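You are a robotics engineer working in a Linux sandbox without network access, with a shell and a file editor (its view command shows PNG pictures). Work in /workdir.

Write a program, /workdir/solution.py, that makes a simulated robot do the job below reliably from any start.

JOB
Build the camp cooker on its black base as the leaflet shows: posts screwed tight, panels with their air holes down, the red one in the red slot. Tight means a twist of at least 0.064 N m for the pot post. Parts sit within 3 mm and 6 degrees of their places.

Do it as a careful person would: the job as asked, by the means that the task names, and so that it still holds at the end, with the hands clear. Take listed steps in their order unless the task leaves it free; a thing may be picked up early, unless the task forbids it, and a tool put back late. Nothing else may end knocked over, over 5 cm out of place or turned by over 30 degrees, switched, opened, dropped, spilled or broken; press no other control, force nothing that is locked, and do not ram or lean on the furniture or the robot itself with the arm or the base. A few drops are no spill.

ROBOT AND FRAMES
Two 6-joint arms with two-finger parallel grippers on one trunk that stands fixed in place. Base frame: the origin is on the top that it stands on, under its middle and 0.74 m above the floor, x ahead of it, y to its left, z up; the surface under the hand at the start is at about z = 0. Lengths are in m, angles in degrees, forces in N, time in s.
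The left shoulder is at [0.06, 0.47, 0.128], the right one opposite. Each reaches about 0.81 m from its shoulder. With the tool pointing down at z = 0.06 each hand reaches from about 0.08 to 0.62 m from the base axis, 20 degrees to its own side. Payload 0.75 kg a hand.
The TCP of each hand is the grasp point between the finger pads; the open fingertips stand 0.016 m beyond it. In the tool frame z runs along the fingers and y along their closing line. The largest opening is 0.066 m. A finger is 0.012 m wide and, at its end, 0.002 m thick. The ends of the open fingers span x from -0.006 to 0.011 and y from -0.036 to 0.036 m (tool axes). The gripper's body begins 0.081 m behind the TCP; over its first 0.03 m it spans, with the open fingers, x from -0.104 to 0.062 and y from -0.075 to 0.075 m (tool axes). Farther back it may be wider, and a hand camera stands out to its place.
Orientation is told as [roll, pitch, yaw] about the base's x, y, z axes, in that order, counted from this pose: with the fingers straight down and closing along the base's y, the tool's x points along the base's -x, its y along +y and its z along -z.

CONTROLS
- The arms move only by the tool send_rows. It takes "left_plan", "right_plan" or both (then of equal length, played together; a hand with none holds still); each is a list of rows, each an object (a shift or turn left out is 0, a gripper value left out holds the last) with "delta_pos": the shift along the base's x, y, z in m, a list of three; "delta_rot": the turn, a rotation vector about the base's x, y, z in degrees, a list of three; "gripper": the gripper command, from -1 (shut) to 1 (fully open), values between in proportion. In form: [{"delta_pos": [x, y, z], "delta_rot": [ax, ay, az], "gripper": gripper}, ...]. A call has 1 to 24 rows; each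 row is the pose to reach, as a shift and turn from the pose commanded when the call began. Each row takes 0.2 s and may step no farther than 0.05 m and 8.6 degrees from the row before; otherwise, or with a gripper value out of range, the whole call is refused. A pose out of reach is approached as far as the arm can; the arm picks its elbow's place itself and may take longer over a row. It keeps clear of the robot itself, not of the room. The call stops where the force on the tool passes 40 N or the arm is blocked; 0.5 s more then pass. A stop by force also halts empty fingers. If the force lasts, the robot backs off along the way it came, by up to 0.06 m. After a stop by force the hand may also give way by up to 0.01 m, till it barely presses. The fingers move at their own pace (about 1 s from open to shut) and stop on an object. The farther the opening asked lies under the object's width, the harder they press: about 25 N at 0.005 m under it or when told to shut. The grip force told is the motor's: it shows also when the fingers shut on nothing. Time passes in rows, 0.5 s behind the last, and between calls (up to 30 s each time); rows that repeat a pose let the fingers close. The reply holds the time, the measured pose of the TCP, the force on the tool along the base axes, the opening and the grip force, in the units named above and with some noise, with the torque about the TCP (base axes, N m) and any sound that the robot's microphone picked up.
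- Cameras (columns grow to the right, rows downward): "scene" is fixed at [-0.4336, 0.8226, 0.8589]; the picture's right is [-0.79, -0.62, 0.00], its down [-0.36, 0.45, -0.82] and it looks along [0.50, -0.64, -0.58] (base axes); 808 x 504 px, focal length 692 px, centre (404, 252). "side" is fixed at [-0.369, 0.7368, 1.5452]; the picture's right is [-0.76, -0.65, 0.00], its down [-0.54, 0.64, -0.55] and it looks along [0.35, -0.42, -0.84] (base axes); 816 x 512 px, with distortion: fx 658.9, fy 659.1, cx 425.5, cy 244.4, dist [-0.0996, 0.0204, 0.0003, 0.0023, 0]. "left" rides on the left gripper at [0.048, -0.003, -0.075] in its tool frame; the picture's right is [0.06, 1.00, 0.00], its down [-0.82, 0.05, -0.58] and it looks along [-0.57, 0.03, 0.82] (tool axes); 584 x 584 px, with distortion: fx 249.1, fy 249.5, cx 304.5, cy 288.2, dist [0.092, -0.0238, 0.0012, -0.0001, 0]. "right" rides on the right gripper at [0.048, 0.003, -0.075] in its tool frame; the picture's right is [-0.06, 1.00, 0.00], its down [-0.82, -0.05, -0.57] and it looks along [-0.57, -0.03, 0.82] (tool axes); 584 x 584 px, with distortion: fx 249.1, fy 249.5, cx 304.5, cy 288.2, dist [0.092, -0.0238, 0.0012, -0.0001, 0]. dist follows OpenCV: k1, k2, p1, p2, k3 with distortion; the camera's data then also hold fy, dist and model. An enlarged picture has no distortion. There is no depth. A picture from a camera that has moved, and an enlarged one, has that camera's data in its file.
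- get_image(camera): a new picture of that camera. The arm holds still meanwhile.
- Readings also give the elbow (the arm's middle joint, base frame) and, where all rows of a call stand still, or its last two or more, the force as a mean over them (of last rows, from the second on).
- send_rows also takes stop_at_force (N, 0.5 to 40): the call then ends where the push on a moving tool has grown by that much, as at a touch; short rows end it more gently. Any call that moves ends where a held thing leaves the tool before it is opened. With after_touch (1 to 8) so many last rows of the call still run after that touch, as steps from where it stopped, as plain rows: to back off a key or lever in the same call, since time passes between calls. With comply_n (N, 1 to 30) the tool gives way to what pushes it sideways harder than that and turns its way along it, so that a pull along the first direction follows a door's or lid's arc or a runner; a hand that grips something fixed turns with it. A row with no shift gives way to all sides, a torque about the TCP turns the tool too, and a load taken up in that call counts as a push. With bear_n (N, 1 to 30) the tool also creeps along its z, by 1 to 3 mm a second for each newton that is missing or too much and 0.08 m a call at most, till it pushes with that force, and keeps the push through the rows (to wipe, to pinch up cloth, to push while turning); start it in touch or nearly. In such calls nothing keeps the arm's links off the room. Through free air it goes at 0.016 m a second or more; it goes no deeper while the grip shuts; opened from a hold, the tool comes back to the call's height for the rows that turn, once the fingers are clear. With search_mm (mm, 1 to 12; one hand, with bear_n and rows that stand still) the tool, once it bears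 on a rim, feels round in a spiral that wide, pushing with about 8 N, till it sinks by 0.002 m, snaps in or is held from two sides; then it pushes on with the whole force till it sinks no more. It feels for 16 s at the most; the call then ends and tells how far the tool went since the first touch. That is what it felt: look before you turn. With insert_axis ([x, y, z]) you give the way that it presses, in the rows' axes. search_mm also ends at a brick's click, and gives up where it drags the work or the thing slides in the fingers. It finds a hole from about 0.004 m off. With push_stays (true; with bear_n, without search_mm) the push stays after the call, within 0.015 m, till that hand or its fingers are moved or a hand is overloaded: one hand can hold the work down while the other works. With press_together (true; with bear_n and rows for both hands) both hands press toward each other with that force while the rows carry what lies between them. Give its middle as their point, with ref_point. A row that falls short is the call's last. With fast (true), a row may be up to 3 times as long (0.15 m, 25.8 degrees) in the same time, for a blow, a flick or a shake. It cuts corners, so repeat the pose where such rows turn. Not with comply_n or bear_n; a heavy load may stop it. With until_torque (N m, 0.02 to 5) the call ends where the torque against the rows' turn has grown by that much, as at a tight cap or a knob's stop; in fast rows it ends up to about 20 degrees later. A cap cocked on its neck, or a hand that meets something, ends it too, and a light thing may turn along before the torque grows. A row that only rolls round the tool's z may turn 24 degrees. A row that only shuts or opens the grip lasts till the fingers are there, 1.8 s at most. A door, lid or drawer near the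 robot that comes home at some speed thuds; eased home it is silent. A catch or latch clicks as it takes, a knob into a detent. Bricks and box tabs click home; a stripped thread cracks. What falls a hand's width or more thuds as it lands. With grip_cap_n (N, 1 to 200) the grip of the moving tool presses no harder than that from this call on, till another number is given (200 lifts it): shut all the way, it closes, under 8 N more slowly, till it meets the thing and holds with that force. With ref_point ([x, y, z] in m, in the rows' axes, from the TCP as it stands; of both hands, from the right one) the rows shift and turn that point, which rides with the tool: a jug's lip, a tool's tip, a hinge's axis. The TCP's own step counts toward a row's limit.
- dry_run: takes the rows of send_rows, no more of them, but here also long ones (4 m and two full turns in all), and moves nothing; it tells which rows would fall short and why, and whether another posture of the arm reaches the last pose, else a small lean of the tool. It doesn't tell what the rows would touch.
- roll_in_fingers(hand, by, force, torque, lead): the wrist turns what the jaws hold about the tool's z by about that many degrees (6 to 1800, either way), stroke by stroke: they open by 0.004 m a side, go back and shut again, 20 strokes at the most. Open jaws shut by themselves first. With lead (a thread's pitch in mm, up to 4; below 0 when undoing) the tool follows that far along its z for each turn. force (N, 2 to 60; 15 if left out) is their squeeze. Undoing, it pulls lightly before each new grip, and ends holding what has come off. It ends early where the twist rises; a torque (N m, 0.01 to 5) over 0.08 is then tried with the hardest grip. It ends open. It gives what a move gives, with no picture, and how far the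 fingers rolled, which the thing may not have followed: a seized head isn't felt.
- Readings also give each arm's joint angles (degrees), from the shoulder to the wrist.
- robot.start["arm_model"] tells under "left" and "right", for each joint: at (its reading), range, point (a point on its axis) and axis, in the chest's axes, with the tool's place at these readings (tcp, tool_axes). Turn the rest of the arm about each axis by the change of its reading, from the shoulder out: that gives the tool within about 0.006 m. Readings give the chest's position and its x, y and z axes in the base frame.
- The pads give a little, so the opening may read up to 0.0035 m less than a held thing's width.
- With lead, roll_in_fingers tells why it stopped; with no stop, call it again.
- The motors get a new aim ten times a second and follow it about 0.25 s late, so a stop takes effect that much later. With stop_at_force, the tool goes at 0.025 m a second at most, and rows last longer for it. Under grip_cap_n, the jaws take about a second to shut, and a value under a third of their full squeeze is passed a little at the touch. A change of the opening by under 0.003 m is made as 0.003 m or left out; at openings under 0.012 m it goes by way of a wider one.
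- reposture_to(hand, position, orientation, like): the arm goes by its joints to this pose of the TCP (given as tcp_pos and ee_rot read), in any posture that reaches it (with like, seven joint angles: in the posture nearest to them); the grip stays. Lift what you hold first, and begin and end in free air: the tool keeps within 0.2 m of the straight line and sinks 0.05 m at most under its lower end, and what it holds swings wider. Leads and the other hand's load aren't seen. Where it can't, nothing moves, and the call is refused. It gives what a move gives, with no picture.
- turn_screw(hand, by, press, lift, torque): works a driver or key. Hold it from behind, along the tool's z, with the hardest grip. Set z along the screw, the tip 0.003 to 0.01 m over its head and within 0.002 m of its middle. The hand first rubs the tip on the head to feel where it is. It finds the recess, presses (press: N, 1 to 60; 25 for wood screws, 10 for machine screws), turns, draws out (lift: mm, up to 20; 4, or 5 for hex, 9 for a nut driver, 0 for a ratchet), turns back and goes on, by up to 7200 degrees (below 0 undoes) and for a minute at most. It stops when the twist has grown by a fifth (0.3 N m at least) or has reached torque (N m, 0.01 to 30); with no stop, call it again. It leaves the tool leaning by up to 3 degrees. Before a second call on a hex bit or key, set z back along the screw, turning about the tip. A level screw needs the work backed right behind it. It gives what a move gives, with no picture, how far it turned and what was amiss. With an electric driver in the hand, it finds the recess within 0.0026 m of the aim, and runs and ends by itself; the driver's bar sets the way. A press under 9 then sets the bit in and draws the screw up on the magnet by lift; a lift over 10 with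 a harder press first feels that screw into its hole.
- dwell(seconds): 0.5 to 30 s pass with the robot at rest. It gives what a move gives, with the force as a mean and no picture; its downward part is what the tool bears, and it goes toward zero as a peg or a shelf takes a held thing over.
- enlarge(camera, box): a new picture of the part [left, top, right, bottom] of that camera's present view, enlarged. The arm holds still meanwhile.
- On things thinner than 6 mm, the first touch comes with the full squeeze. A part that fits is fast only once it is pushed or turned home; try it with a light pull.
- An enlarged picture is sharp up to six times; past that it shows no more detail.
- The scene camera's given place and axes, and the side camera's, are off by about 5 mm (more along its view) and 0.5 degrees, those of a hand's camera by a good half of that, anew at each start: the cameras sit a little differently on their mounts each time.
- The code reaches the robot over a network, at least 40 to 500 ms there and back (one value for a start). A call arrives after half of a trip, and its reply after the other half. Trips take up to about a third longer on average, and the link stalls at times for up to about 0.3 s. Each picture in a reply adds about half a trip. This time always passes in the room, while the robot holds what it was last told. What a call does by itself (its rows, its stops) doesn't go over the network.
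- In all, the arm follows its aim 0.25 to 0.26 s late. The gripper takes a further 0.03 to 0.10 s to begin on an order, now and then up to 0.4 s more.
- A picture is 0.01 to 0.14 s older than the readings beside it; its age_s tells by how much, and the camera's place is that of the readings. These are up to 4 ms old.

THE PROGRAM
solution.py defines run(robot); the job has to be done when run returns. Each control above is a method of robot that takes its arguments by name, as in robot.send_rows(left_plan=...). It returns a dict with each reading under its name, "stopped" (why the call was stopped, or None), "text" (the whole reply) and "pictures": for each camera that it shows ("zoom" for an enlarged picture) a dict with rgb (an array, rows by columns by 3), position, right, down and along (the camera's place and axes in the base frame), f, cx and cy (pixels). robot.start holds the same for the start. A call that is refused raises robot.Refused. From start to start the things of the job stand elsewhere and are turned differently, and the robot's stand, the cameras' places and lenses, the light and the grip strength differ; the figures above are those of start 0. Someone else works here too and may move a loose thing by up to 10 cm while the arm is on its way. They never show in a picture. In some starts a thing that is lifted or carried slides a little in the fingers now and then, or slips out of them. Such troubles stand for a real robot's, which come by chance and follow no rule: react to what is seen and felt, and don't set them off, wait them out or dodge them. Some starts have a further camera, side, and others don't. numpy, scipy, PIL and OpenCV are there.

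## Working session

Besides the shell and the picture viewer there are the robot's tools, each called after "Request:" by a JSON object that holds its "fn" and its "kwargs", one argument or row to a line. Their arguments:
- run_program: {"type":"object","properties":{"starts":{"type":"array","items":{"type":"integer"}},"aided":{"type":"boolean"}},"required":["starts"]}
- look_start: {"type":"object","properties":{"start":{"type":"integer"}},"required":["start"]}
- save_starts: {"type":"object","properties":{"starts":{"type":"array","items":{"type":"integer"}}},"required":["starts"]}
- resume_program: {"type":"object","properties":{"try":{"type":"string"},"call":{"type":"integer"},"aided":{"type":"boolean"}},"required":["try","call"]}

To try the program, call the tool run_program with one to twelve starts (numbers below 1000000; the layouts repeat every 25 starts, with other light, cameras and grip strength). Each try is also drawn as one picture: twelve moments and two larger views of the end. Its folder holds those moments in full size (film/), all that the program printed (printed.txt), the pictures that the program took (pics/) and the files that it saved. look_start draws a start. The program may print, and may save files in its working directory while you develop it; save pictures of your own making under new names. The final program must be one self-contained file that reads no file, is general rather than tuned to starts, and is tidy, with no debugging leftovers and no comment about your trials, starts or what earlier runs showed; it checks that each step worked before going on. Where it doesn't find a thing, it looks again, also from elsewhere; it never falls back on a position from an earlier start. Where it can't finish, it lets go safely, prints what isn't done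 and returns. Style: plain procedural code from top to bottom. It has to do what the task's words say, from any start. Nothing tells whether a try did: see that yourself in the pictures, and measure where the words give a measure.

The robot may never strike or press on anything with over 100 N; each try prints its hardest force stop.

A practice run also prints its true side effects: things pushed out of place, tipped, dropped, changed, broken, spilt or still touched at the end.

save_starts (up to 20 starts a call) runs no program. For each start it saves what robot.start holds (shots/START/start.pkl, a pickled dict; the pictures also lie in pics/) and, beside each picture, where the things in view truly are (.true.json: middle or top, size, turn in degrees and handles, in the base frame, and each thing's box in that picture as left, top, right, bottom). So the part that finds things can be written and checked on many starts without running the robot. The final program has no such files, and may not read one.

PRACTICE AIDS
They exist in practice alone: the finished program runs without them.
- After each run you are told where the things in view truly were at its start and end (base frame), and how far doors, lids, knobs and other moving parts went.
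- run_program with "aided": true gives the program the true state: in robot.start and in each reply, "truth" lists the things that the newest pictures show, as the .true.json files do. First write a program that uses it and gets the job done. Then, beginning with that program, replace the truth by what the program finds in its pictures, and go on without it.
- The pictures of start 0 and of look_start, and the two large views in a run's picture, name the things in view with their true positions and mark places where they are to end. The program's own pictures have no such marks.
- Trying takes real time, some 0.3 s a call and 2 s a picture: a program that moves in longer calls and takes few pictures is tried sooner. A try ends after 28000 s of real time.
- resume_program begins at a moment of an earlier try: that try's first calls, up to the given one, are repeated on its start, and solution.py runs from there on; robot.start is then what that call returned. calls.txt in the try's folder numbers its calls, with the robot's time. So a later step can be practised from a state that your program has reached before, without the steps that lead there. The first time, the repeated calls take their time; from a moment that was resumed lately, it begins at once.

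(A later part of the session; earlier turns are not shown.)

View /workdir/tmp/m.png

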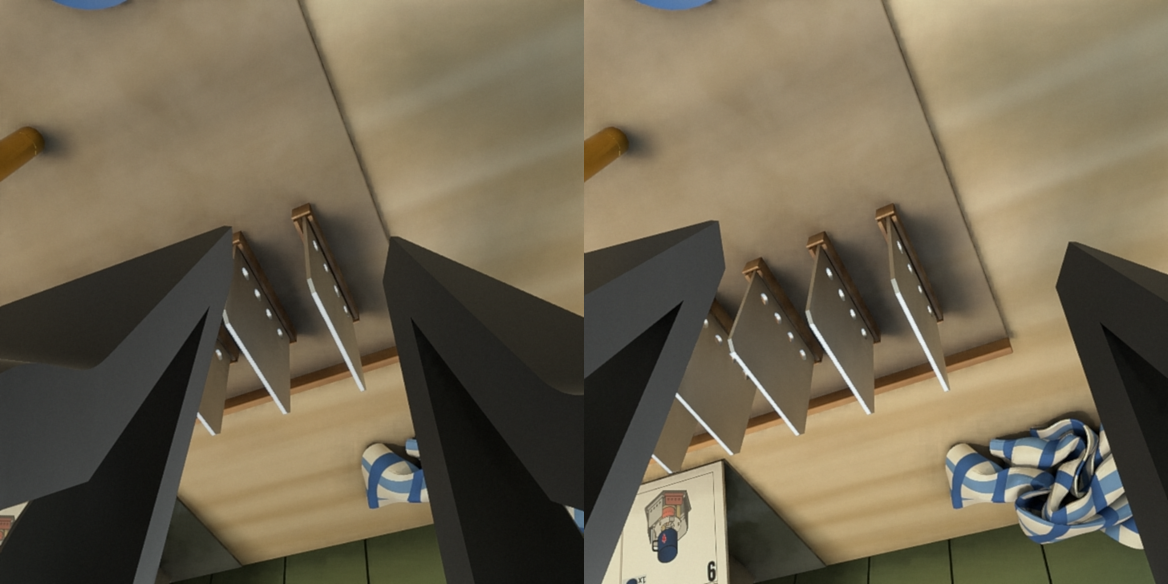

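```bash
cd /workdir && wc -l src/* && cat src/00_head.py src/10_geom.py src/20_arm.py
```

```text
   34 src/00_head.py
   81 src/10_geom.py
  226 src/20_arm.py
  323 src/30_see.py
  151 src/40_cal.py
  170 src/50_plan.py
  139 src/55_find.py
  309 src/60_move.py
  191 src/70_job.py
   49 src/parts.py
 1673 total
"""Builds the camp cooker with two soft arms, guided by the hand cameras."""
import itertools
from types import SimpleNamespace

import cv2
import numpy as np
from numpy.linalg import inv, norm
from scipy.spatial import ConvexHull
from scipy.spatial.transform import Rotation

MM = 0.001
DEG = np.pi / 180
FINGERS_DOWN = np.diag([-1.0, 1.0, -1.0])
JOINTS = [0, 1, 3, 4, 5, 6]
WIDEST = 0.066
TIP = 0.0166
PAD = np.array([0.003, 0, 0.010])
CAMERA = np.array([0.048, 0, -0.075])
BODY = np.array(list(itertools.product(np.linspace(-0.104, 0.08, 8), np.linspace(-0.075, 0.075, 6), (-0.081, -0.14))))
MAT = 0.009
TRUNK = 0.05

cell = SimpleNamespace()
dice = np.random.default_rng(0)


class Trouble(Exception):
    """A step did not work."""


class Lost(Trouble):
    """A part is not where it was: somebody has moved it, or it has slipped out of the fingers."""


# ---------------------------------------------------------------- geometry


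def turn(vector):
    """Rotation matrix of a rotation vector."""
    return cv2.Rodrigues(np.array(vector, float))[0]


def frame(rotation=None, origin=(0, 0, 0)):
    pose = np.eye(4)
    pose[:3, 3] = origin
    if rotation is not None:
        pose[:3, :3] = rotation
    return pose


def shift(x=0.0, y=0.0, z=0.0):
    return frame(origin=(x, y, z))


def spin(angle):
    """A turn about z."""
    return frame(turn([0, 0, angle]))


def twist(six):
    return frame(turn(six[3:]), six[:3])


def untwist(pose):
    return np.r_[pose[:3, 3], Rotation.from_matrix(pose[:3, :3]).as_rotvec()]


def gap(pose, goal):
    """Shift and turn, about the world's axes, that lead from pose to goal."""
    return np.r_[goal[:3, 3] - pose[:3, 3], Rotation.from_matrix(goal[:3, :3] @ pose[:3, :3].T).as_rotvec()]


def apply(pose, points):
    return np.asarray(points) @ pose[:3, :3].T + pose[:3, 3]


def unit(vector):
    return vector / (norm(vector, axis=-1, keepdims=True) + 1e-12)


def wrap(angle, period=2 * np.pi):
    return (angle + period / 2) % period - period / 2


def bearing(vector):
    return np.arctan2(vector[1], vector[0])


def tilt_of(pose):
    return np.arccos(np.clip(pose[2, 2], -1, 1))


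def spread(*values):
    """Six standard deviations from millimetres and degrees, given as (shift, turn) or all six."""
    values = np.repeat(values, 6 // len(values))
    return values * [MM, MM, MM, DEG, DEG, DEG]


def righted(pose, axis=(0, 0, 1)):
    """The pose turned the shortest way, about its origin, so that its z lies along the axis."""
    cross = np.cross(pose[:3, 2], axis)
    angle = np.arctan2(norm(cross), pose[:3, 2] @ axis)
    return frame(turn(unit(cross) * angle) @ pose[:3, :3], pose[:3, 3])


def hand_pose(point, heading, lean=0.0, bank=0.0):
    """Fingers down, the camera looking toward the heading; lean swings the fingertips that way."""
    return frame(turn([0, 0, heading]) @ turn([0, -lean, 0]) @ turn([bank, 0, 0]) @ FINGERS_DOWN, point)


def jacobian(function, x):
    value = function(x)
    return value, np.array([(function(x + 1e-5 * e) - value) / 1e-5 for e in np.eye(len(x))]).T


# ---------------------------------------------------------------- the arms

# Unknowns of an arm: its stand (6), joint zeros (6), sag under weight (6), camera mount (6).
UNKNOWN_SPREAD = np.r_[spread(4, 4, 4, 0.8, 0.8, 1.0), np.array([1.5, 1, 1, 3, 3, 4]) * DEG,
                       np.array([0.001, 0.15, 0.25, 0.8, 0.8, 0.001]) * DEG, spread(3, 0.25)]
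# How far a motor's aim has to lead its joint before the joint moves.
STICTION = np.array([0.25, 0.62, 0.3, 0.05, 0.03, 0.2]) * DEG
# How far a joint hangs behind its motor's aim for each newton metre of weight.
DROOP = np.array([0, 0.18, 0.13, 0.8, 0.8, 0]) * DEG


def reported_tool(reading, hand):
    rotation = Rotation.from_euler("xyz", reading[hand + "_ee_rot"], degrees=True).as_matrix()
    return frame(rotation @ FINGERS_DOWN, reading[hand + "_tcp_pos"])


def reported_camera(picture):
    axes = Rotation.from_matrix(np.c_[picture["right"], picture["down"], picture["along"]])
    return frame(axes.as_matrix(), picture["position"])


def new_arm(start, hand):
    model = start["arm_model"][hand]
    chest = np.array(start["chest position"])
    tool_axes = Rotation.from_matrix(np.array(model["tool_axes"]).T).as_matrix()
    arm = SimpleNamespace(
        hand=hand, zero=np.radians(model["at"])[JOINTS], limits=np.radians(model["range"])[JOINTS],
        points=np.array(model["point"])[JOINTS] + chest, axes=unit(np.array(model["axis"])[JOINTS]),
        tool_at_zero=frame(tool_axes, model["tcp"] + chest), unknowns=np.zeros(24), sightings=[],
        doubt=UNKNOWN_SPREAD.copy(), squares=0.05 * np.eye(6), products=np.zeros((6, 2)), mount_seen=None,
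        mount=inv(reported_tool(start, hand)) @ reported_camera(start["pictures"][hand]))
    arm.shoulder, arm.clockwise = arm.points[1], np.sign(arm.axes[5] @ tool_axes[:, 2])
    arm.joints, arm.lead, arm.bias = arm.zero.copy(), np.zeros(6), np.zeros(6)
    level = frame(FINGERS_DOWN, chain(arm, aim_for(arm, arm.joints))[0][:3, 3])
    arm.aim = solve_joints(arm, level, arm.joints, nominal=True)
    return arm


def chain(arm, joints):
    """Nominal tool pose, with every joint's axis and a point on it."""
    pose, axes, points = np.eye(4), [], []
    for axis, point, angle in zip(arm.axes, arm.points, joints - arm.zero):
        axes.append(pose[:3, :3] @ axis)
        points.append(apply(pose, point))
        rotation = turn(axis * angle)
        pose = pose @ frame(rotation, point - rotation @ point)
    return pose @ arm.tool_at_zero, np.array(axes), np.array(points)


def motion_matrix(arm, joints, point=None):
    """Shift of a point riding on the tool, and the tool's turn, per turn of each joint."""
    pose, axes, points = chain(arm, joints)
    return np.r_[np.cross(axes, (pose[:3, 3] if point is None else point) - points).T, axes.T]


def weight_torques(arm, joints):
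    pose, axes, points = chain(arm, joints)
    links = [(1, 8.0, (points[1] + points[2]) / 2), (2, 7.0, (points[2] + points[4]) / 2),
             (5, 9.0, apply(pose, [0, 0, -0.12]))]
    torques = np.zeros(6)
    for last, weight, centre in links:
        lever = centre - points
        torques[:last + 1] += (weight * (axes[:, 1] * lever[:, 0] - axes[:, 0] * lever[:, 1]))[:last + 1]
    return torques


def true_tool(arm, joints=None, unknowns=None, torques=None):
    """Where the tool really is at these motor angles."""
    joints = arm.joints if joints is None else joints
    unknowns = arm.unknowns if unknowns is None else unknowns
    torques = weight_torques(arm, joints) if torques is None else torques
    stand = shift(*arm.shoulder) @ twist(unknowns[:6]) @ shift(*-arm.shoulder)
    return stand @ chain(arm, joints + unknowns[6:12] + unknowns[12:18] * torques)[0]


def true_mount(arm, unknowns=None):
    return twist((arm.unknowns if unknowns is None else unknowns)[18:]) @ arm.mount


def solve_joints(arm, goal, joints, nominal=False):
    """Motor angles that bring the tool to the goal, or None."""
    joints = np.array(joints, float)
    for _ in range(30):
        error = gap(chain(arm, joints)[0] if nominal else true_tool(arm, joints), goal)
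        if np.abs(error).max() < 1e-5:
            return joints
        step = np.linalg.solve(motion_matrix(arm, joints), error)
        joints += step * min(1.0, 0.4 / np.abs(step).max())
    return None


def shoulder_room(arm, tool):
    """How far the gripper's body is from the arm's own shoulder and its pedestal."""
    offsets = apply(tool, BODY) - arm.shoulder
    return np.hypot(norm(offsets[:, :2], axis=1), np.maximum(offsets[:, 2], 0)).min()


def has_room(arm, joints, elbow):
    """Whether the joints are clear of their stops, the elbow bent by so many degrees and not swung far out, and the hand free."""
    low, high = arm.limits.T + np.array([[5, 45, elbow - 2, 5, 4, 6], [-5, -4, -15 - elbow / 2, -5, -4, -6]]) * DEG
    if joints is None or np.any(joints < low) or np.any(joints > high):
        return False
    tool, _, points = chain(arm, joints)
    return abs(points[2, 1]) < abs(arm.shoulder[1]) + 0.115 and shoulder_room(arm, tool) > 0.055 + elbow * MM


def posture(arm, goal, elbow=19):
    """Motor angles for the goal, or None."""
    outward = bearing(goal[:3, 3] - goal[:3, 2] * 0.2 - arm.shoulder)
    guess = np.array([0, 20, 65, 0, 95, 0]) * DEG
    guess[0] = arm.zero[0] + arm.axes[0, 2] * wrap(outward - bearing(arm.points[4] - arm.shoulder))
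    pose, axes, _ = chain(arm, guess)
    guess[5] = wrap(gap(pose, righted(goal, pose[:3, 2]))[3:] @ axes[5])
    joints = solve_joints(arm, goal, guess)
    if joints is not None:
        joints[5] = wrap(joints[5])
    return joints if has_room(arm, joints, elbow) else None


def take_reading(reading):
    """Notes a reply; the joints are taken from their own readings and the tool's pose together."""
    cell.reading = reading
    for arm in cell.arms:
        rough = np.radians(reading[arm.hand + "_joint angles"])[JOINTS]
        weights = 1 / spread(0.07, 0.04)
        error = gap(chain(arm, rough)[0], reported_tool(reading, arm.hand))
        slopes = np.r_[weights[:, None] * motion_matrix(arm, rough), np.eye(6) / (0.06 * DEG)]
        arm.joints = rough + np.linalg.lstsq(slopes, np.r_[weights * error, np.zeros(6)], rcond=None)[0]
        arm.opening = reading[arm.hand + "_gripper_width"]
        arm.force = np.array(reading[arm.hand + "_contact_force"])


def aim_for(arm, joints):
    """What the motors have to be told for the joints to rest at these angles."""
    return joints - DROOP * weight_torques(arm, joints) + arm.lead + arm.bias


def send_path(arm, path, learn=1.0, **options):
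    """Takes the joints along the path, leading each motor by its friction. Tells whether all rows ran."""
    aims, previous = [], arm.joints
    for joints in path:
        arm.lead = np.clip(arm.lead + STICTION * (joints - previous) / (0.04 * DEG), -STICTION, STICTION)
        aims.append(aim_for(arm, joints))
        previous = joints
    for first in range(0, len(aims), 24):
        origin, batch = chain(arm, arm.aim)[0], aims[first:first + 24]
        steps = [gap(origin, chain(arm, aim)[0]) for aim in batch]
        rows = [{"delta_pos": s[:3].tolist(), "delta_rot": np.degrees(s[3:]).tolist()} for s in steps]
        reading = cell.robot.send_rows(**{arm.hand + "_plan": rows}, **options)
        take_reading(reading)
        arm.aim = batch[-1]
        if reading["stopped"]:
            resume_aim(arm, reading)
            return False
    arm.bias = arm.bias + learn * (path[-1] - arm.joints)
    return True


def resume_aim(arm, reading):
    """Works out where a stopped call has left the motors' aim."""
    if "measured" in reading["stopped"]:
        arm.lead, arm.bias = STICTION * [0, 1, -1, 0, 0, 0], np.zeros(6)
    arm.aim = aim_for(arm, arm.joints)
    if "left the tool" in reading["stopped"]:
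        raise Lost("a part slipped out of the %s hand" % arm.hand)


def straight_path(arm, start, goal, pace):
    """Motor angles along as straight a line of the tool as the arm allows, eased at both ends."""
    poses = [chain(arm, start + (goal - start) * t)[0] for t in np.linspace(0, 1, 5)]
    length, swing = sum(norm(gap(a, b).reshape(2, 3), axis=1) for a, b in zip(poses, poses[1:]))
    count = int(1.6 * max(length / pace, swing / (7 * DEG))) + 2
    shares = 0.5 - 0.5 * np.cos(np.pi * np.arange(1, count + 1) / count)
    curved = start + (goal - start) * shares[:, None]
    for straightness in (1, 0.6, 0.3):
        path = []
        for t, joints in zip(shares, curved):
            pose = chain(arm, joints)[0]
            pose[:3, 3] += straightness * (poses[0][:3, 3] * (1 - t) + poses[-1][:3, 3] * t - pose[:3, 3])
            path.append(solve_joints(arm, pose, joints, nominal=True))
        if all(has_room(arm, joints, 16) for joints in path):
            return path
    return list(curved)


def travel(arm, *goals, pace=0.04):
    """Moves through the poses in free air, to within some millimetres."""
    path = [arm.joints]
    for goal in goals:
        joints = posture(arm, goal)
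        if joints is None:
            raise Trouble("the %s hand cannot reach %s" % (arm.hand, goal[:3, 3].round(3)))
        path += straight_path(arm, path[-1], joints, pace)
    if not send_path(arm, path[1:]):
        raise Trouble("the %s hand was stopped on its way" % arm.hand)


def settle(arm, goal, point=PAD, within=1.2 * MM, tries=3):
    """Nudges the tool onto the goal in free air; a point riding on it counts most. The wrist does the finest part."""
    weights = np.array([1, 1, 0.5, 0.06, 0.06, 0.04])
    for _ in range(tries):
        error = gap(true_tool(arm) @ shift(*point), goal @ shift(*point))
        if not within < norm(weights * error) < 0.015:
            break
        motion = motion_matrix(arm, arm.joints, apply(chain(arm, arm.joints)[0], point))
        step = np.linalg.solve(motion, error)
        free = np.abs(step) > np.array([0.08, 0.12, 0.12, 0, 0, 0]) * DEG
        step[~free] = 0
        step[free] = np.linalg.lstsq(weights[:, None] * motion[:, free], weights * error, rcond=None)[0]
        send_path(arm, [arm.joints + step * share for share in (0.6, 1)], np.array([1, 1, 1, 0.6, 0.5, 0.8]) * free)


def creep(arm, goal, learn=1.0, pace=0.005, **options):
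    """A slow, straight move near things. Tells whether it ran to its end."""
    joints = solve_joints(arm, goal, arm.joints)
    if not has_room(arm, joints, 14):
        raise Trouble("the %s hand cannot reach %s" % (arm.hand, goal[:3, 3].round(3)))
    return send_path(arm, straight_path(arm, arm.joints, joints, pace), learn, **options)


def set_opening(arm, width, **options):
    """Opens or shuts the fingers and waits for them."""
    row = {"gripper": float(np.clip(2 * width / WIDEST - 1, -1, 1))}
    take_reading(cell.robot.send_rows(**{arm.hand + "_plan": [row, row, row]}, **options))
```

```bash
cd /workdir && cat src/30_see.py src/40_cal.py
```

```text
# ---------------------------------------------------------------- shapes
# An edge sample is a row: point (3), direction (3), and which side is brighter (+1, -1, or 0 for either).


def line(start, end, count, bright=0):
    start, end = np.array(start, float), np.array(end, float)
    points = start + (end - start) * ((np.arange(count) + 0.5) / count)[:, None]
    return np.c_[points, np.tile(unit(end - start), (count, 1)), np.full(count, bright)]


def circle(radius, z, count, centre=(0, 0), bright=0):
    a = 2 * np.pi * (np.arange(count) + 0.5) / count
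    return np.c_[centre[0] + radius * np.cos(a), centre[1] + radius * np.sin(a), np.full(count, z),
                 -np.sin(a), np.cos(a), np.zeros(count), np.full(count, bright)]


def moved(pose, edges):
    return np.c_[apply(pose, edges[:, :3]), edges[:, 3:6] @ pose[:3, :3].T, edges[:, 6]]


def flanks(low, high, eye, count):
    """The two outline lines of a cone, given by (radius, z) at its ends, as seen from the eye."""
    radius_at_eye = low[0] + (high[0] - low[0]) * (eye[2] - low[1]) / (high[1] - low[1])
    cosine = radius_at_eye / (np.hypot(eye[0], eye[1]) + 1e-9)
    if abs(cosine) >= 0.97:
        return np.zeros((0, 7))
    angles = bearing(eye) + np.array([1, -1]) * np.arccos(cosine)
    return np.concatenate([line(*[(r * np.cos(a), r * np.sin(a), z) for r, z in (low, high)], count) for a in angles])


def behind_hull(planes, points, eye):
    """Which points a convex solid hides from the eye."""
    height, rate = points @ planes[:, :3].T + planes[:, 3], (eye - points) @ planes[:, :3].T
    crossing = -height / np.where(np.abs(rate) < 1e-12, 1e-12, rate)
    enters = np.where(rate < 0, crossing, 0).max(1)
    leaves = np.where(rate >= 0, crossing, 1).min(1)
    return np.maximum(enters, 0.004) < leaves


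def behind_lathe(profile, points, eye):
    """Which points a surface of revolution, given as (radius, z) corners, hides from the eye."""
    ray = eye - points
    hidden = np.zeros(len(points), bool)
    for (r0, z0), (r1, z1) in zip(profile[:-1], profile[1:]):
        if abs(z1 - z0) < 1e-9:
            t = (z0 - points[:, 2]) / (ray[:, 2] + 1e-12)
            radius = norm(points[:, :2] + t[:, None] * ray[:, :2], axis=1)
            hidden |= (t > 0.004) & (t < 1) & (radius > min(r0, r1)) & (radius < max(r0, r1))
            continue
        slope = (r1 - r0) / (z1 - z0)
        radius, growth = r0 + slope * (points[:, 2] - z0), slope * ray[:, 2]
        a = (ray[:, :2] ** 2).sum(1) - growth ** 2 + 1e-15
        b = (points[:, :2] * ray[:, :2]).sum(1) - radius * growth
        square = b * b - a * ((points[:, :2] ** 2).sum(1) - radius ** 2)
        for side in (1, -1):
            t = (-b + side * np.sqrt(np.abs(square))) / a
            z = points[:, 2] + t * ray[:, 2]
            hidden |= (square > 1e-13) & (t > 0.004) & (t < 1) & (z > min(z0, z1)) & (z < max(z0, z1))
    return hidden


def shape(name, edges, profile=(), cones=(), hulls=(), handle=()):
    """A thing's marked edges, the cones and the round handle whose outlines show, and the solids that hide what lies behind."""
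    edges, handle = np.concatenate(edges), np.reshape(handle, (-1, 3)) * MM
    return SimpleNamespace(name=name, edges=edges, handle=handle, points=np.r_[edges[:, :3], handle],
                           profile=np.array(profile) * MM, cones=np.array(cones) * MM,
                           hulls=[np.unique(ConvexHull(hull).equations.round(7), axis=0) for hull in hulls])


def hidden_by(thing, pose, points, eye):
    points, eye = apply(inv(pose), points), apply(inv(pose), eye)
    hidden = behind_lathe(thing.profile, points, eye)
    for planes in thing.hulls:
        hidden |= behind_hull(planes, points, eye)
    return hidden


def own_edges(thing, eye):
    """The edge samples of a thing that show from an eye given in the thing's frame."""
    outline = [flanks(low, high, eye, max(3, int((high[1] - low[1]) / 0.003))) for low, high in thing.cones]
    for a, b in zip(thing.handle, thing.handle[1:]):
        aside = HANDLE_RADIUS * unit(np.cross(b - a, eye - a))
        outline += [line(a + aside, b + aside, 4), line(a - aside, b - aside, 4)]
    edges = np.concatenate([thing.edges] + outline)
    return edges[~hidden_by(thing, np.eye(4), edges[:, :3], eye)]


def finger_shape(side):
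    """One finger, its pad at y = 0."""
    def at(*corners):
        return np.array(corners) * [MM, side * MM, MM]
    edges = [line(*at((7.5, 0.22, 16.63), (-1.0, 0.18, 16.59)), 10, -side),
             line(*at((8.29, 3.12, 16), (17.0, 21.3, -26.7)), 15, side),
             line(*at((-1.54, 0.18, 16.59), (-25.16, 6.82, -47.8)), 18, -side)]
    wedge = at((10.5, 0.6, 17.2), (-2.2, 0.6, 17.2), (10.5, 4, 17.2), (-2.2, 4, 17.2),
               (26, 5.5, -45), (-29, 6, -55), (22, 30, -42), (-29, 30, -55))
    root = at((29, 5.5, -45), (29, 38, -45), (36, 6, -56), (36, 38, -56), (-29, 6, -50), (-29, 38, -50),
              (25, 6, -80), (25, 60, -80), (-29, 6, -80), (-29, 60, -80))
    return shape("finger", edges, hulls=[wedge, root])


def base_shape():
    """The base, its red slot toward -x: the bright tops of the slots, the pan's seat and the studs."""
    edges = [circle(0.03400, 0.0149, 48, bright=-1), circle(0.03685, 0.0149, 48, bright=1)]
    for k in range(6):
        slot = [line((x, -0.037, 0.022), (x, 0.037, 0.022), 14, bright)
                for x, bright in ((0.07234, -1), (0.07463, 1), (0.08139, -1), (0.08362, 1))]
        if k != 3:
            slot += [line((0.074, side * y, 0.022), (0.083, side * y, 0.022), 3, side * bright)
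                     for y, bright in ((0.04057, 1), (0.04186, -1)) for side in (1, -1)]
        edges.append(moved(spin(k * 60 * DEG), np.concatenate(slot)))
    edges += [circle(0.002, 0.019, 8, spin(k * 120 * DEG)[:2, 0] * STUD_RADIUS, 1) for k in range(3)]
    return shape("base", edges)


HANDLE_RADIUS = 0.0028
STUD_RADIUS = 0.047
SLOT_RADIUS = 0.078
PLATE = 0.010
FINGERS = {side: finger_shape(side) for side in (1, -1)}
BASE = base_shape()

#PARTS

# ---------------------------------------------------------------- seeing


def pixels(view, points):
    """Picture coordinates of points given in the camera's frame."""
    depth = np.maximum(points[..., 2], 1e-3)
    x, y = points[..., 0] / depth, points[..., 1] / depth
    if view.dist is not None:
        k1, k2, p1, p2, k3 = view.dist
        r = np.minimum(x * x + y * y, 3.0)
        grow = 1 + r * (k1 + r * (k2 + r * k3))
        x, y = x * grow + 2 * p1 * x * y + p2 * (r + 2 * x * x), y * grow + p1 * (r + 2 * y * y) + 2 * p2 * x * y
    return np.stack([view.fx * x + view.cx, view.fy * y + view.cy], -1)


def in_picture(view, spots, margin=4):
    return np.all((spots > margin) & (spots < np.array(view.image.shape[1::-1]) - 1 - margin), axis=-1)


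def sample(image, spots, border=cv2.BORDER_CONSTANT):
    spots = np.clip(spots, -9999, 9999).astype(np.float32)
    return cv2.remap(image, spots[..., 0], spots[..., 1], cv2.INTER_LINEAR, borderMode=border)


def redness(view, points):
    colour = np.median(sample(view.image, pixels(view, apply(inv(view.camera), points))[None])[0], 0)
    return (colour[0] - colour[1]) / (colour[0] + 20)


def tool_in_picture(arm, picture):
    """The tool's reading at the time of a picture. The camera's place has offsets of its own, which are learnt on the way."""
    tool = reported_camera(picture) @ inv(arm.mount)
    slopes = np.c_[np.eye(3), tool[:3, :3]]
    arm.squares += slopes.T @ slopes
    arm.products += slopes.T @ gap(tool, reported_tool(cell.reading, arm.hand)).reshape(2, 3).T
    move, swing = (slopes @ np.linalg.solve(arm.squares, arm.products)).T
    return frame(turn(swing) @ tool[:3, :3], tool[:3, 3] + move)


def make_view(arm, picture):
    exact = solve_joints(arm, tool_in_picture(arm, picture), arm.joints, nominal=True)
    arm.joints = arm.joints if exact is None else exact
    view = SimpleNamespace(
        arm=arm, joints=arm.joints.copy(), opening=arm.opening, slopes={},
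        image=cv2.GaussianBlur(picture["rgb"].astype(np.float32), (0, 0), 0.7), dist=picture.get("dist"),
        fx=picture["f"], fy=picture.get("fy", picture["f"]), cx=picture["cx"] - 0.5, cy=picture["cy"] - 0.5)
    place_view(view)
    return view


def place_view(view):
    view.tool = true_tool(view.arm, view.joints)
    view.camera = view.tool @ true_mount(view.arm)


def look(arm, points=None, margin=12):
    """A picture from the hand's camera, enlarged round the points if they are given."""
    if points is not None:
        points = apply(inv(true_tool(arm) @ true_mount(arm)), points)
        spots = pixels(arm.lens, points)
        size = arm.lens.image.shape[0]
        low, high = np.clip(spots.min(0) - margin, 0, size), np.clip(spots.max(0) + margin, 0, size)
        half = max((high - low).max() / 2, size / 11, arm.lens.fx * 0.048 / norm(points.mean(0)))
        if half < 0.45 * size:
            centre = np.clip((low + high) / 2, half, size - half)
            box = np.r_[centre - half, centre + half].tolist()
            return make_view(arm, cell.robot.enlarge(camera=arm.hand, box=box)["pictures"]["zoom"])
    return make_view(arm, cell.robot.get_image(camera=arm.hand)["pictures"][arm.hand])


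def in_the_way(view, points, thing, pose):
    """Which world points on a thing at this pose are hidden by the fingers or by the other parts."""
    others = [(FINGERS[side], view.tool @ shift(y=side * view.opening / 2)) for side in (1, -1)]
    for part in cell.parts:
        place = pose_of(part)
        if place is not None and (part.thing is not thing or norm(place[:3, 3] - pose[:3, 3]) > 0.025):
            others.append((part.thing, place))
    hidden = np.zeros(len(points), bool)
    for other, place in others:
        hidden |= hidden_by(other, place, points, view.camera[:3, 3])
    return hidden


def pose_of(part):
    """A part's pose in the world, whether it lies loose, is held or sits on the base; None if it is not known."""
    if part.pose is None or part.carrier is None:
        return part.pose
    return (cell.base if part.carrier == "base" else true_tool(getattr(cell, part.carrier))) @ part.pose


def floor_under(point):
    return MAT + PLATE * (norm((point - cell.base[:3, 3])[:2]) < 0.095)


def showing(view, thing, pose):
    """The edge samples of a thing at this pose that the view should show."""
    edges = own_edges(thing, apply(inv(pose), view.camera[:3, 3]))
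    points = apply(pose, edges[:, :3])
    seen = in_picture(view, pixels(view, apply(inv(view.camera), points)))
    if thing.name != "finger":
        seen &= ~in_the_way(view, points, thing, pose)
    if thing.name.endswith("panel") and tilt_of(pose) < 30 * DEG:
        seen &= points[:, 2] > floor_under(pose[:3, 3]) + 0.013
    return edges[seen]


def edge_spots(view, poses, edges):
    """Places and normals in the picture of edge samples, for one pose or a stack of poses."""
    to_camera = inv(view.camera) @ poses
    axes = np.swapaxes(to_camera[..., :3, :3], -1, -2)
    points = edges[:, :3] @ axes + to_camera[..., None, :3, 3]
    spots = pixels(view, points)
    along = unit(pixels(view, points + 1e-4 * edges[:, 3:6] @ axes) - spots)
    return spots, np.stack([along[..., 1], -along[..., 0]], -1)


def nearest_edges(view, spots, normals, bright, reach):
    """How far along each normal the picture has an edge; NaN where it has none."""
    steps = np.arange(-reach - 1, reach + 1.01, 0.5)
    across = spots[:, None] + steps[:, None] * normals[:, None]
    along = (normals[:, ::-1] * [-1.5, 1.5])[:, None]
    profile = sum(sample(view.image, across + k * along, cv2.BORDER_REPLICATE) for k in (-1, 0, 1)) / 3
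    change, steps = profile[:, 2:] - profile[:, :-2], steps[1:-1]
    strength = np.sqrt((change ** 2).mean(2)) * (bright[:, None] * change.mean(2) >= 0)
    before, here, after = strength[:, :-2], strength[:, 1:-1], strength[:, 2:]
    merit = ((here >= after) & (here > before) & (here > 2.5)) * np.sqrt(here) * np.exp(-1.4 * (steps[1:-1] / reach) ** 2)
    best = np.arange(len(spots)), merit.argmax(1)
    refined = 0.25 * (before[best] - after[best]) / np.minimum(before[best] - 2 * here[best] + after[best], -1e-6)
    return np.where(merit[best] > 0, steps[1:-1][best[1]] + refined, np.nan)


def fit_pose(views, thing, pose, doubt, reaches=(8, 5, 3, 2), prior=None, pivot=np.eye(4)):
    """Draws a thing's edges onto those in the views. doubt is the spread round the prior, in the pivot's axes."""
    anchor, back = (pose if prior is None else prior) @ pivot, inv(pivot)
    x, information = untwist(inv(anchor) @ pose @ pivot), np.diag(doubt ** -2.0)
    misses, expected = np.zeros(0), 0
    for reach in reaches:
        pose, matches, expected = anchor @ twist(x) @ back, [], 0
        for view in views:
            edges = showing(view, thing, pose)
            expected += len(edges)
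            if len(edges):
                spots, normals = edge_spots(view, pose, edges)
                offsets = nearest_edges(view, spots, normals, edges[:, 6], reach)
                found = np.isfinite(offsets)
                matches.append((view, edges[found, :3], (spots + offsets[:, None] * normals)[found], normals[found]))
        if sum(len(match[1]) for match in matches) < 6:
            return SimpleNamespace(pose=pose, share=0.0, count=0, covariance=np.diag(doubt ** 2))

        def errors(y):
            trial = anchor @ twist(y) @ back
            return np.concatenate([((pixels(view, apply(inv(view.camera) @ trial, points)) - goals) * normals).sum(1)
                                   for view, points, goals, normals in matches])
        misses, slopes = jacobian(errors, x)
        step = np.zeros(6)
        for scale in np.geomspace(reach, max(0.5, reach / 6), 6):
            weights = 1 / (1 + ((misses + slopes @ step) / scale) ** 2) ** 2
            information = slopes.T @ (slopes * weights[:, None]) + np.diag(doubt ** -2.0)
            step = -np.linalg.solve(information, slopes.T @ (weights * misses) + x / doubt ** 2)
        x, misses = x + step, misses + slopes @ step
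    count = int((np.abs(misses) < 0.6 * reaches[-1]).sum())
    return SimpleNamespace(pose=anchor @ twist(x) @ back, share=count / expected, count=count, covariance=inv(information))


def slope_map(view, blur):
    """Per pixel, the colour slope of the channel that changes most, levelled off toward length one."""
    if blur not in view.slopes:
        image = cv2.GaussianBlur(view.image, (0, 0), blur)
        dx, dy = cv2.Sobel(image, cv2.CV_32F, 1, 0) * blur / 8, cv2.Sobel(image, cv2.CV_32F, 0, 1) * blur / 8
        channel = (dx * dx + dy * dy).argmax(2)[..., None]
        slope = np.dstack([np.take_along_axis(d, channel, 2) for d in (dx, dy)])
        view.slopes[blur] = slope / (norm(slope, axis=2, keepdims=True) + 5)
    return view.slopes[blur]


def agreement(view, poses, edges, blur):
    """For each of a stack of poses, how well the picture's slopes cross the edges (0 to 1)."""
    spots, normals = edge_spots(view, poses, edges)
    slopes = sample(slope_map(view, blur), spots)
    crossing = (slopes * normals).sum(-1)
    either = np.abs(crossing) - np.abs((slopes * normals[..., ::-1] * [1, -1]).sum(-1))
    return np.where(edges[:, 6] == 0, either, crossing * edges[:, 6]).mean(-1)


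def search_pose(views, thing, pose, span, blur=1.5, tries=2000, pivot=np.eye(4)):
    """The pose within the span, in the pivot's axes, whose edges agree best with the views."""
    shown = [(view, showing(view, thing, pose)) for view in views]
    shown = [(view, moved(inv(pivot), edges[::len(edges) // 130 + 1])) for view, edges in shown if len(edges)]
    trials = np.r_[np.zeros((1, 6)), dice.uniform(-1, 1, (tries, 6)) * span]
    for scatter in (0.2, 0.12, 0.07, 0.04, 0.02, 0.0):
        poses = np.tile(np.eye(4), (len(trials), 1, 1))
        poses[:, :3, :3], poses[:, :3, 3] = Rotation.from_rotvec(trials[:, 3:]).as_matrix(), trials[:, :3]
        merit = sum((len(edges) * agreement(view, pose @ pivot @ poses, edges, blur) for view, edges in shown),
                    np.zeros(len(trials)))
        best = trials[np.argsort(-merit, kind="stable")[:15]]
        trials = np.r_[best, np.repeat(best, 30, 0) + dice.normal(size=(450, 6)) * span * scatter]
    return pose @ pivot @ twist(best[0]) @ inv(pivot)


# ---------------------------------------------------------------- calibration


def recalibrate(arm):
    """Fits the arm's unknowns to its sightings of the base and of its own fingers; the first arm also places the base."""
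    def base_at(x):
        return cell.base @ shift(*x[24:26]) @ spin(x[26]) if len(x) > 24 else cell.base

    def errors(x):
        mount, base = true_mount(arm, x[:24]), base_at(x)
        parts = [x[:24] / arm.doubt, untwist(inv(arm.mount_seen.pose) @ arm.mount @ inv(mount)) @ arm.mount_seen.weight]
        for seen in arm.sightings:
            camera = true_tool(arm, seen.joints, x[:24], seen.torques) @ mount
            miss = untwist(inv(seen.base) @ inv(camera) @ base) @ seen.weight
            parts.append(miss / (1 + miss @ miss / 60) ** 0.25 if len(arm.sightings) > 4 else miss)
        return np.concatenate(parts)
    x = np.r_[arm.unknowns, np.zeros(3 if arm.sightings and not cell.anchored else 0)]
    for _ in range(15):
        values, slopes = jacobian(errors, x)
        step = np.linalg.lstsq(slopes, values, rcond=None)[0]
        x = x - step
        if np.abs(step).max() < 1e-4:
            break
    arm.unknowns, cell.base = x[:24], base_at(x)


def weight_of(fit, floor):
    return np.linalg.cholesky(inv(fit.covariance + np.diag(floor ** 2)))


def calibrate_mount(arm):
    """Finds how the camera sits on the hand from the fingers at two openings."""
    views = []
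    for width in (0.03, WIDEST):
        set_opening(arm, width)
        set_opening(arm, width)
        view = look(arm, apply(true_tool(arm), [(0, y, z) for y in (-0.04, 0.04) for z in (-0.015, 0.03)]))
        view.camera = arm.mount
        edges = [moved(shift(y=side * width / 2), FINGERS[side].edges) for side in (1, -1)]
        views.append((view, shape("finger", edges)))
    pose, doubt = np.eye(4), spread(3, 0.25)
    for view, fingers in views:
        if view is views[0][0]:
            pose = search_pose([view], fingers, pose, spread(8, 6, 9, 0, 0, 0), blur=3)
        fit = fit_pose([view], fingers, pose, doubt, prior=np.eye(4))
        pose = fit.pose
        if fit.share > 0.6:
            arm.mount_seen = SimpleNamespace(pose=fit.pose, weight=weight_of(fit, spread(0.15, 0.02)))
    if arm.mount_seen is None:
        raise Trouble("the %s camera does not show its fingers" % arm.hand)
    recalibrate(arm)


def top_view(view, centre, z, half, step=MM):
    """The picture as it would look from straight above on the plane at height z; rows run along x."""
    offsets = np.arange(-half, half + step / 2, step)
    x, y = np.meshgrid(centre[0] + offsets, centre[1] + offsets, indexing="ij")
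    points = np.stack([x, y, np.full_like(x, z)], -1)
    return sample(view.image, pixels(view, apply(inv(view.camera), points))), points


def find_base(view):
    """The base anywhere under the camera, as this view's uncalibrated place has it; None if it is not there."""
    image, points = top_view(view, view.tool[:2, 3], MAT + 0.02, 0.3)
    ridges = cv2.morphologyEx(image.max(2), cv2.MORPH_TOPHAT, np.ones((7, 7), np.uint8))
    ridges = cv2.GaussianBlur(ridges / (ridges + 25), (0, 0), 1.5)
    candidates = []
    for angle in np.arange(-30, 30, 3) * DEG:
        pattern = np.zeros((201, 201), np.float32)
        marks = np.round(apply(spin(angle), BASE.edges[:, :3]) / MM).astype(int) + 100
        pattern[marks[:, 0], marks[:, 1]] = 1
        match = cv2.matchTemplate(ridges, cv2.GaussianBlur(pattern, (0, 0), 2.5), cv2.TM_CCOEFF)
        _, merit, _, (column, row) = cv2.minMaxLoc(match)
        candidates.append((merit, angle, row + 100, column + 100))
    _, angle, row, column = max(candidates)
    pose = shift(*points[row, column, :2], MAT) @ spin(angle)
    pose = search_pose([view], BASE, pose, spread(8, 8, 16, 8, 8, 4), tries=6000)
    slot = line((-SLOT_RADIUS, -0.03, 0.02), (-SLOT_RADIUS, 0.03, 0.02), 20)[:, :3]
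    reds = [redness(view, apply(pose @ spin(k * 60 * DEG), slot)) for k in range(6)]
    pose = pose @ spin(np.argmax(reds) * 60 * DEG)
    fit = fit_pose([view], BASE, pose, spread(10, 4), reaches=(4, 3, 2, 2))
    return fit if fit.share > 0.6 and fit.count > 150 and max(reds) > 0.25 else None


def note_sighting(view, fit):
    arm = view.arm
    arm.sightings.append(SimpleNamespace(joints=view.joints, torques=weight_torques(arm, view.joints),
                                         base=inv(view.camera) @ fit.pose, weight=weight_of(fit, spread(0.12, 0.04))))
    recalibrate(arm)
    place_view(view)


def base_outline():
    return apply(cell.base, circle(0.092, 0.02, 12)[:, :3])


def viewpoint(target, heading, distance, lean=0.0, bank=0.0):
    """A hand pose from which the target shows in the middle of the picture's free half."""
    pose = hand_pose((0, 0, 0), heading, lean, bank)
    return shift(*(target - apply(pose, CAMERA + [-0.1 * distance, 0, distance]))) @ pose


def within_reach(arm, pose, pivot, elbow=32):
    """The pose, swung about the pivot toward the shoulder or away from it as little as the arm needs."""
    axis = np.cross([0, 0, 1], unit((pivot - arm.shoulder) * [1, 1, 0]))
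    for angle in sorted(range(-50, 51, 2), key=abs):
        swung = shift(*pivot) @ frame(turn(axis * angle * DEG)) @ shift(*-pivot) @ pose
        if posture(arm, swung, elbow) is not None:
            return swung
    raise Trouble("the %s hand cannot reach %s" % (arm.hand, pivot.round(3)))


def locate_base(arm):
    """Looks for the base from above, and sets the world frame by it if that is not yet done."""
    side = np.sign(arm.shoulder[1])
    first = np.array([0.33, 0.0, MAT]) if cell.base is None else cell.base[:3, 3]
    for offset in ((0, 0), (0.03, 0.08 * side), (-0.06, 0), (0.06, 0), (0, -0.08 * side), (0, 0.18 * side)):
        target = first + np.r_[offset, 0]
        travel(arm, within_reach(arm, viewpoint(target, bearing(target - arm.shoulder), 0.32), target))
        view = look(arm)
        fit = find_base(view)
        if fit is not None:
            if cell.base is None:
                middle = apply(fit.pose, [0, 0, 0.02])
                cell.base = shift(middle[0], middle[1], MAT) @ spin(bearing(fit.pose[:3, 0]))
            return note_sighting(view, fit)
    raise Trouble("the base was not found")


def calibrate_arm(arm):
    """Sights the base from several postures to learn where the hand really is."""
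    if cell.anchored:
        arm.doubt[:6] = spread(15, 15, 4, 0.8, 0.8, 1.5)
    calibrate_mount(arm)
    locate_base(arm)
    side = np.sign(arm.shoulder[1])
    for heading, distance, lean, bank in ((0, 0.2, 10, 0), (60, 0.22, 0, 10), (120, 0.24, 0, 15), (30, 0.32, 40, 0),
                                          (-30, 0.3, 40, 0), (-60, 0.22, 5, -10), (-120, 0.24, 0, -15)):
        centre = apply(cell.base, [0, 0, 0.02])
        pose = viewpoint(centre, bearing(centre - arm.shoulder) + side * heading * DEG, distance, lean * DEG, side * bank * DEG)
        travel(arm, within_reach(arm, pose, centre))
        view = look(arm, base_outline(), margin=25 if len(arm.sightings) < 4 else 8)
        guess = search_pose([view], BASE, cell.base, spread(14, 14, 10, 3, 3, 3) / len(arm.sightings) ** 0.5, blur=2, tries=4000)
        fit = fit_pose([view], BASE, guess, spread(10, 4), reaches=(5, 3, 2, 2))
        if fit.share > 0.6:
            note_sighting(view, fit)
    if len(arm.sightings) < 5:
        raise Trouble("the %s camera saw too little of the base" % arm.hand)
    cell.anchored = True
```

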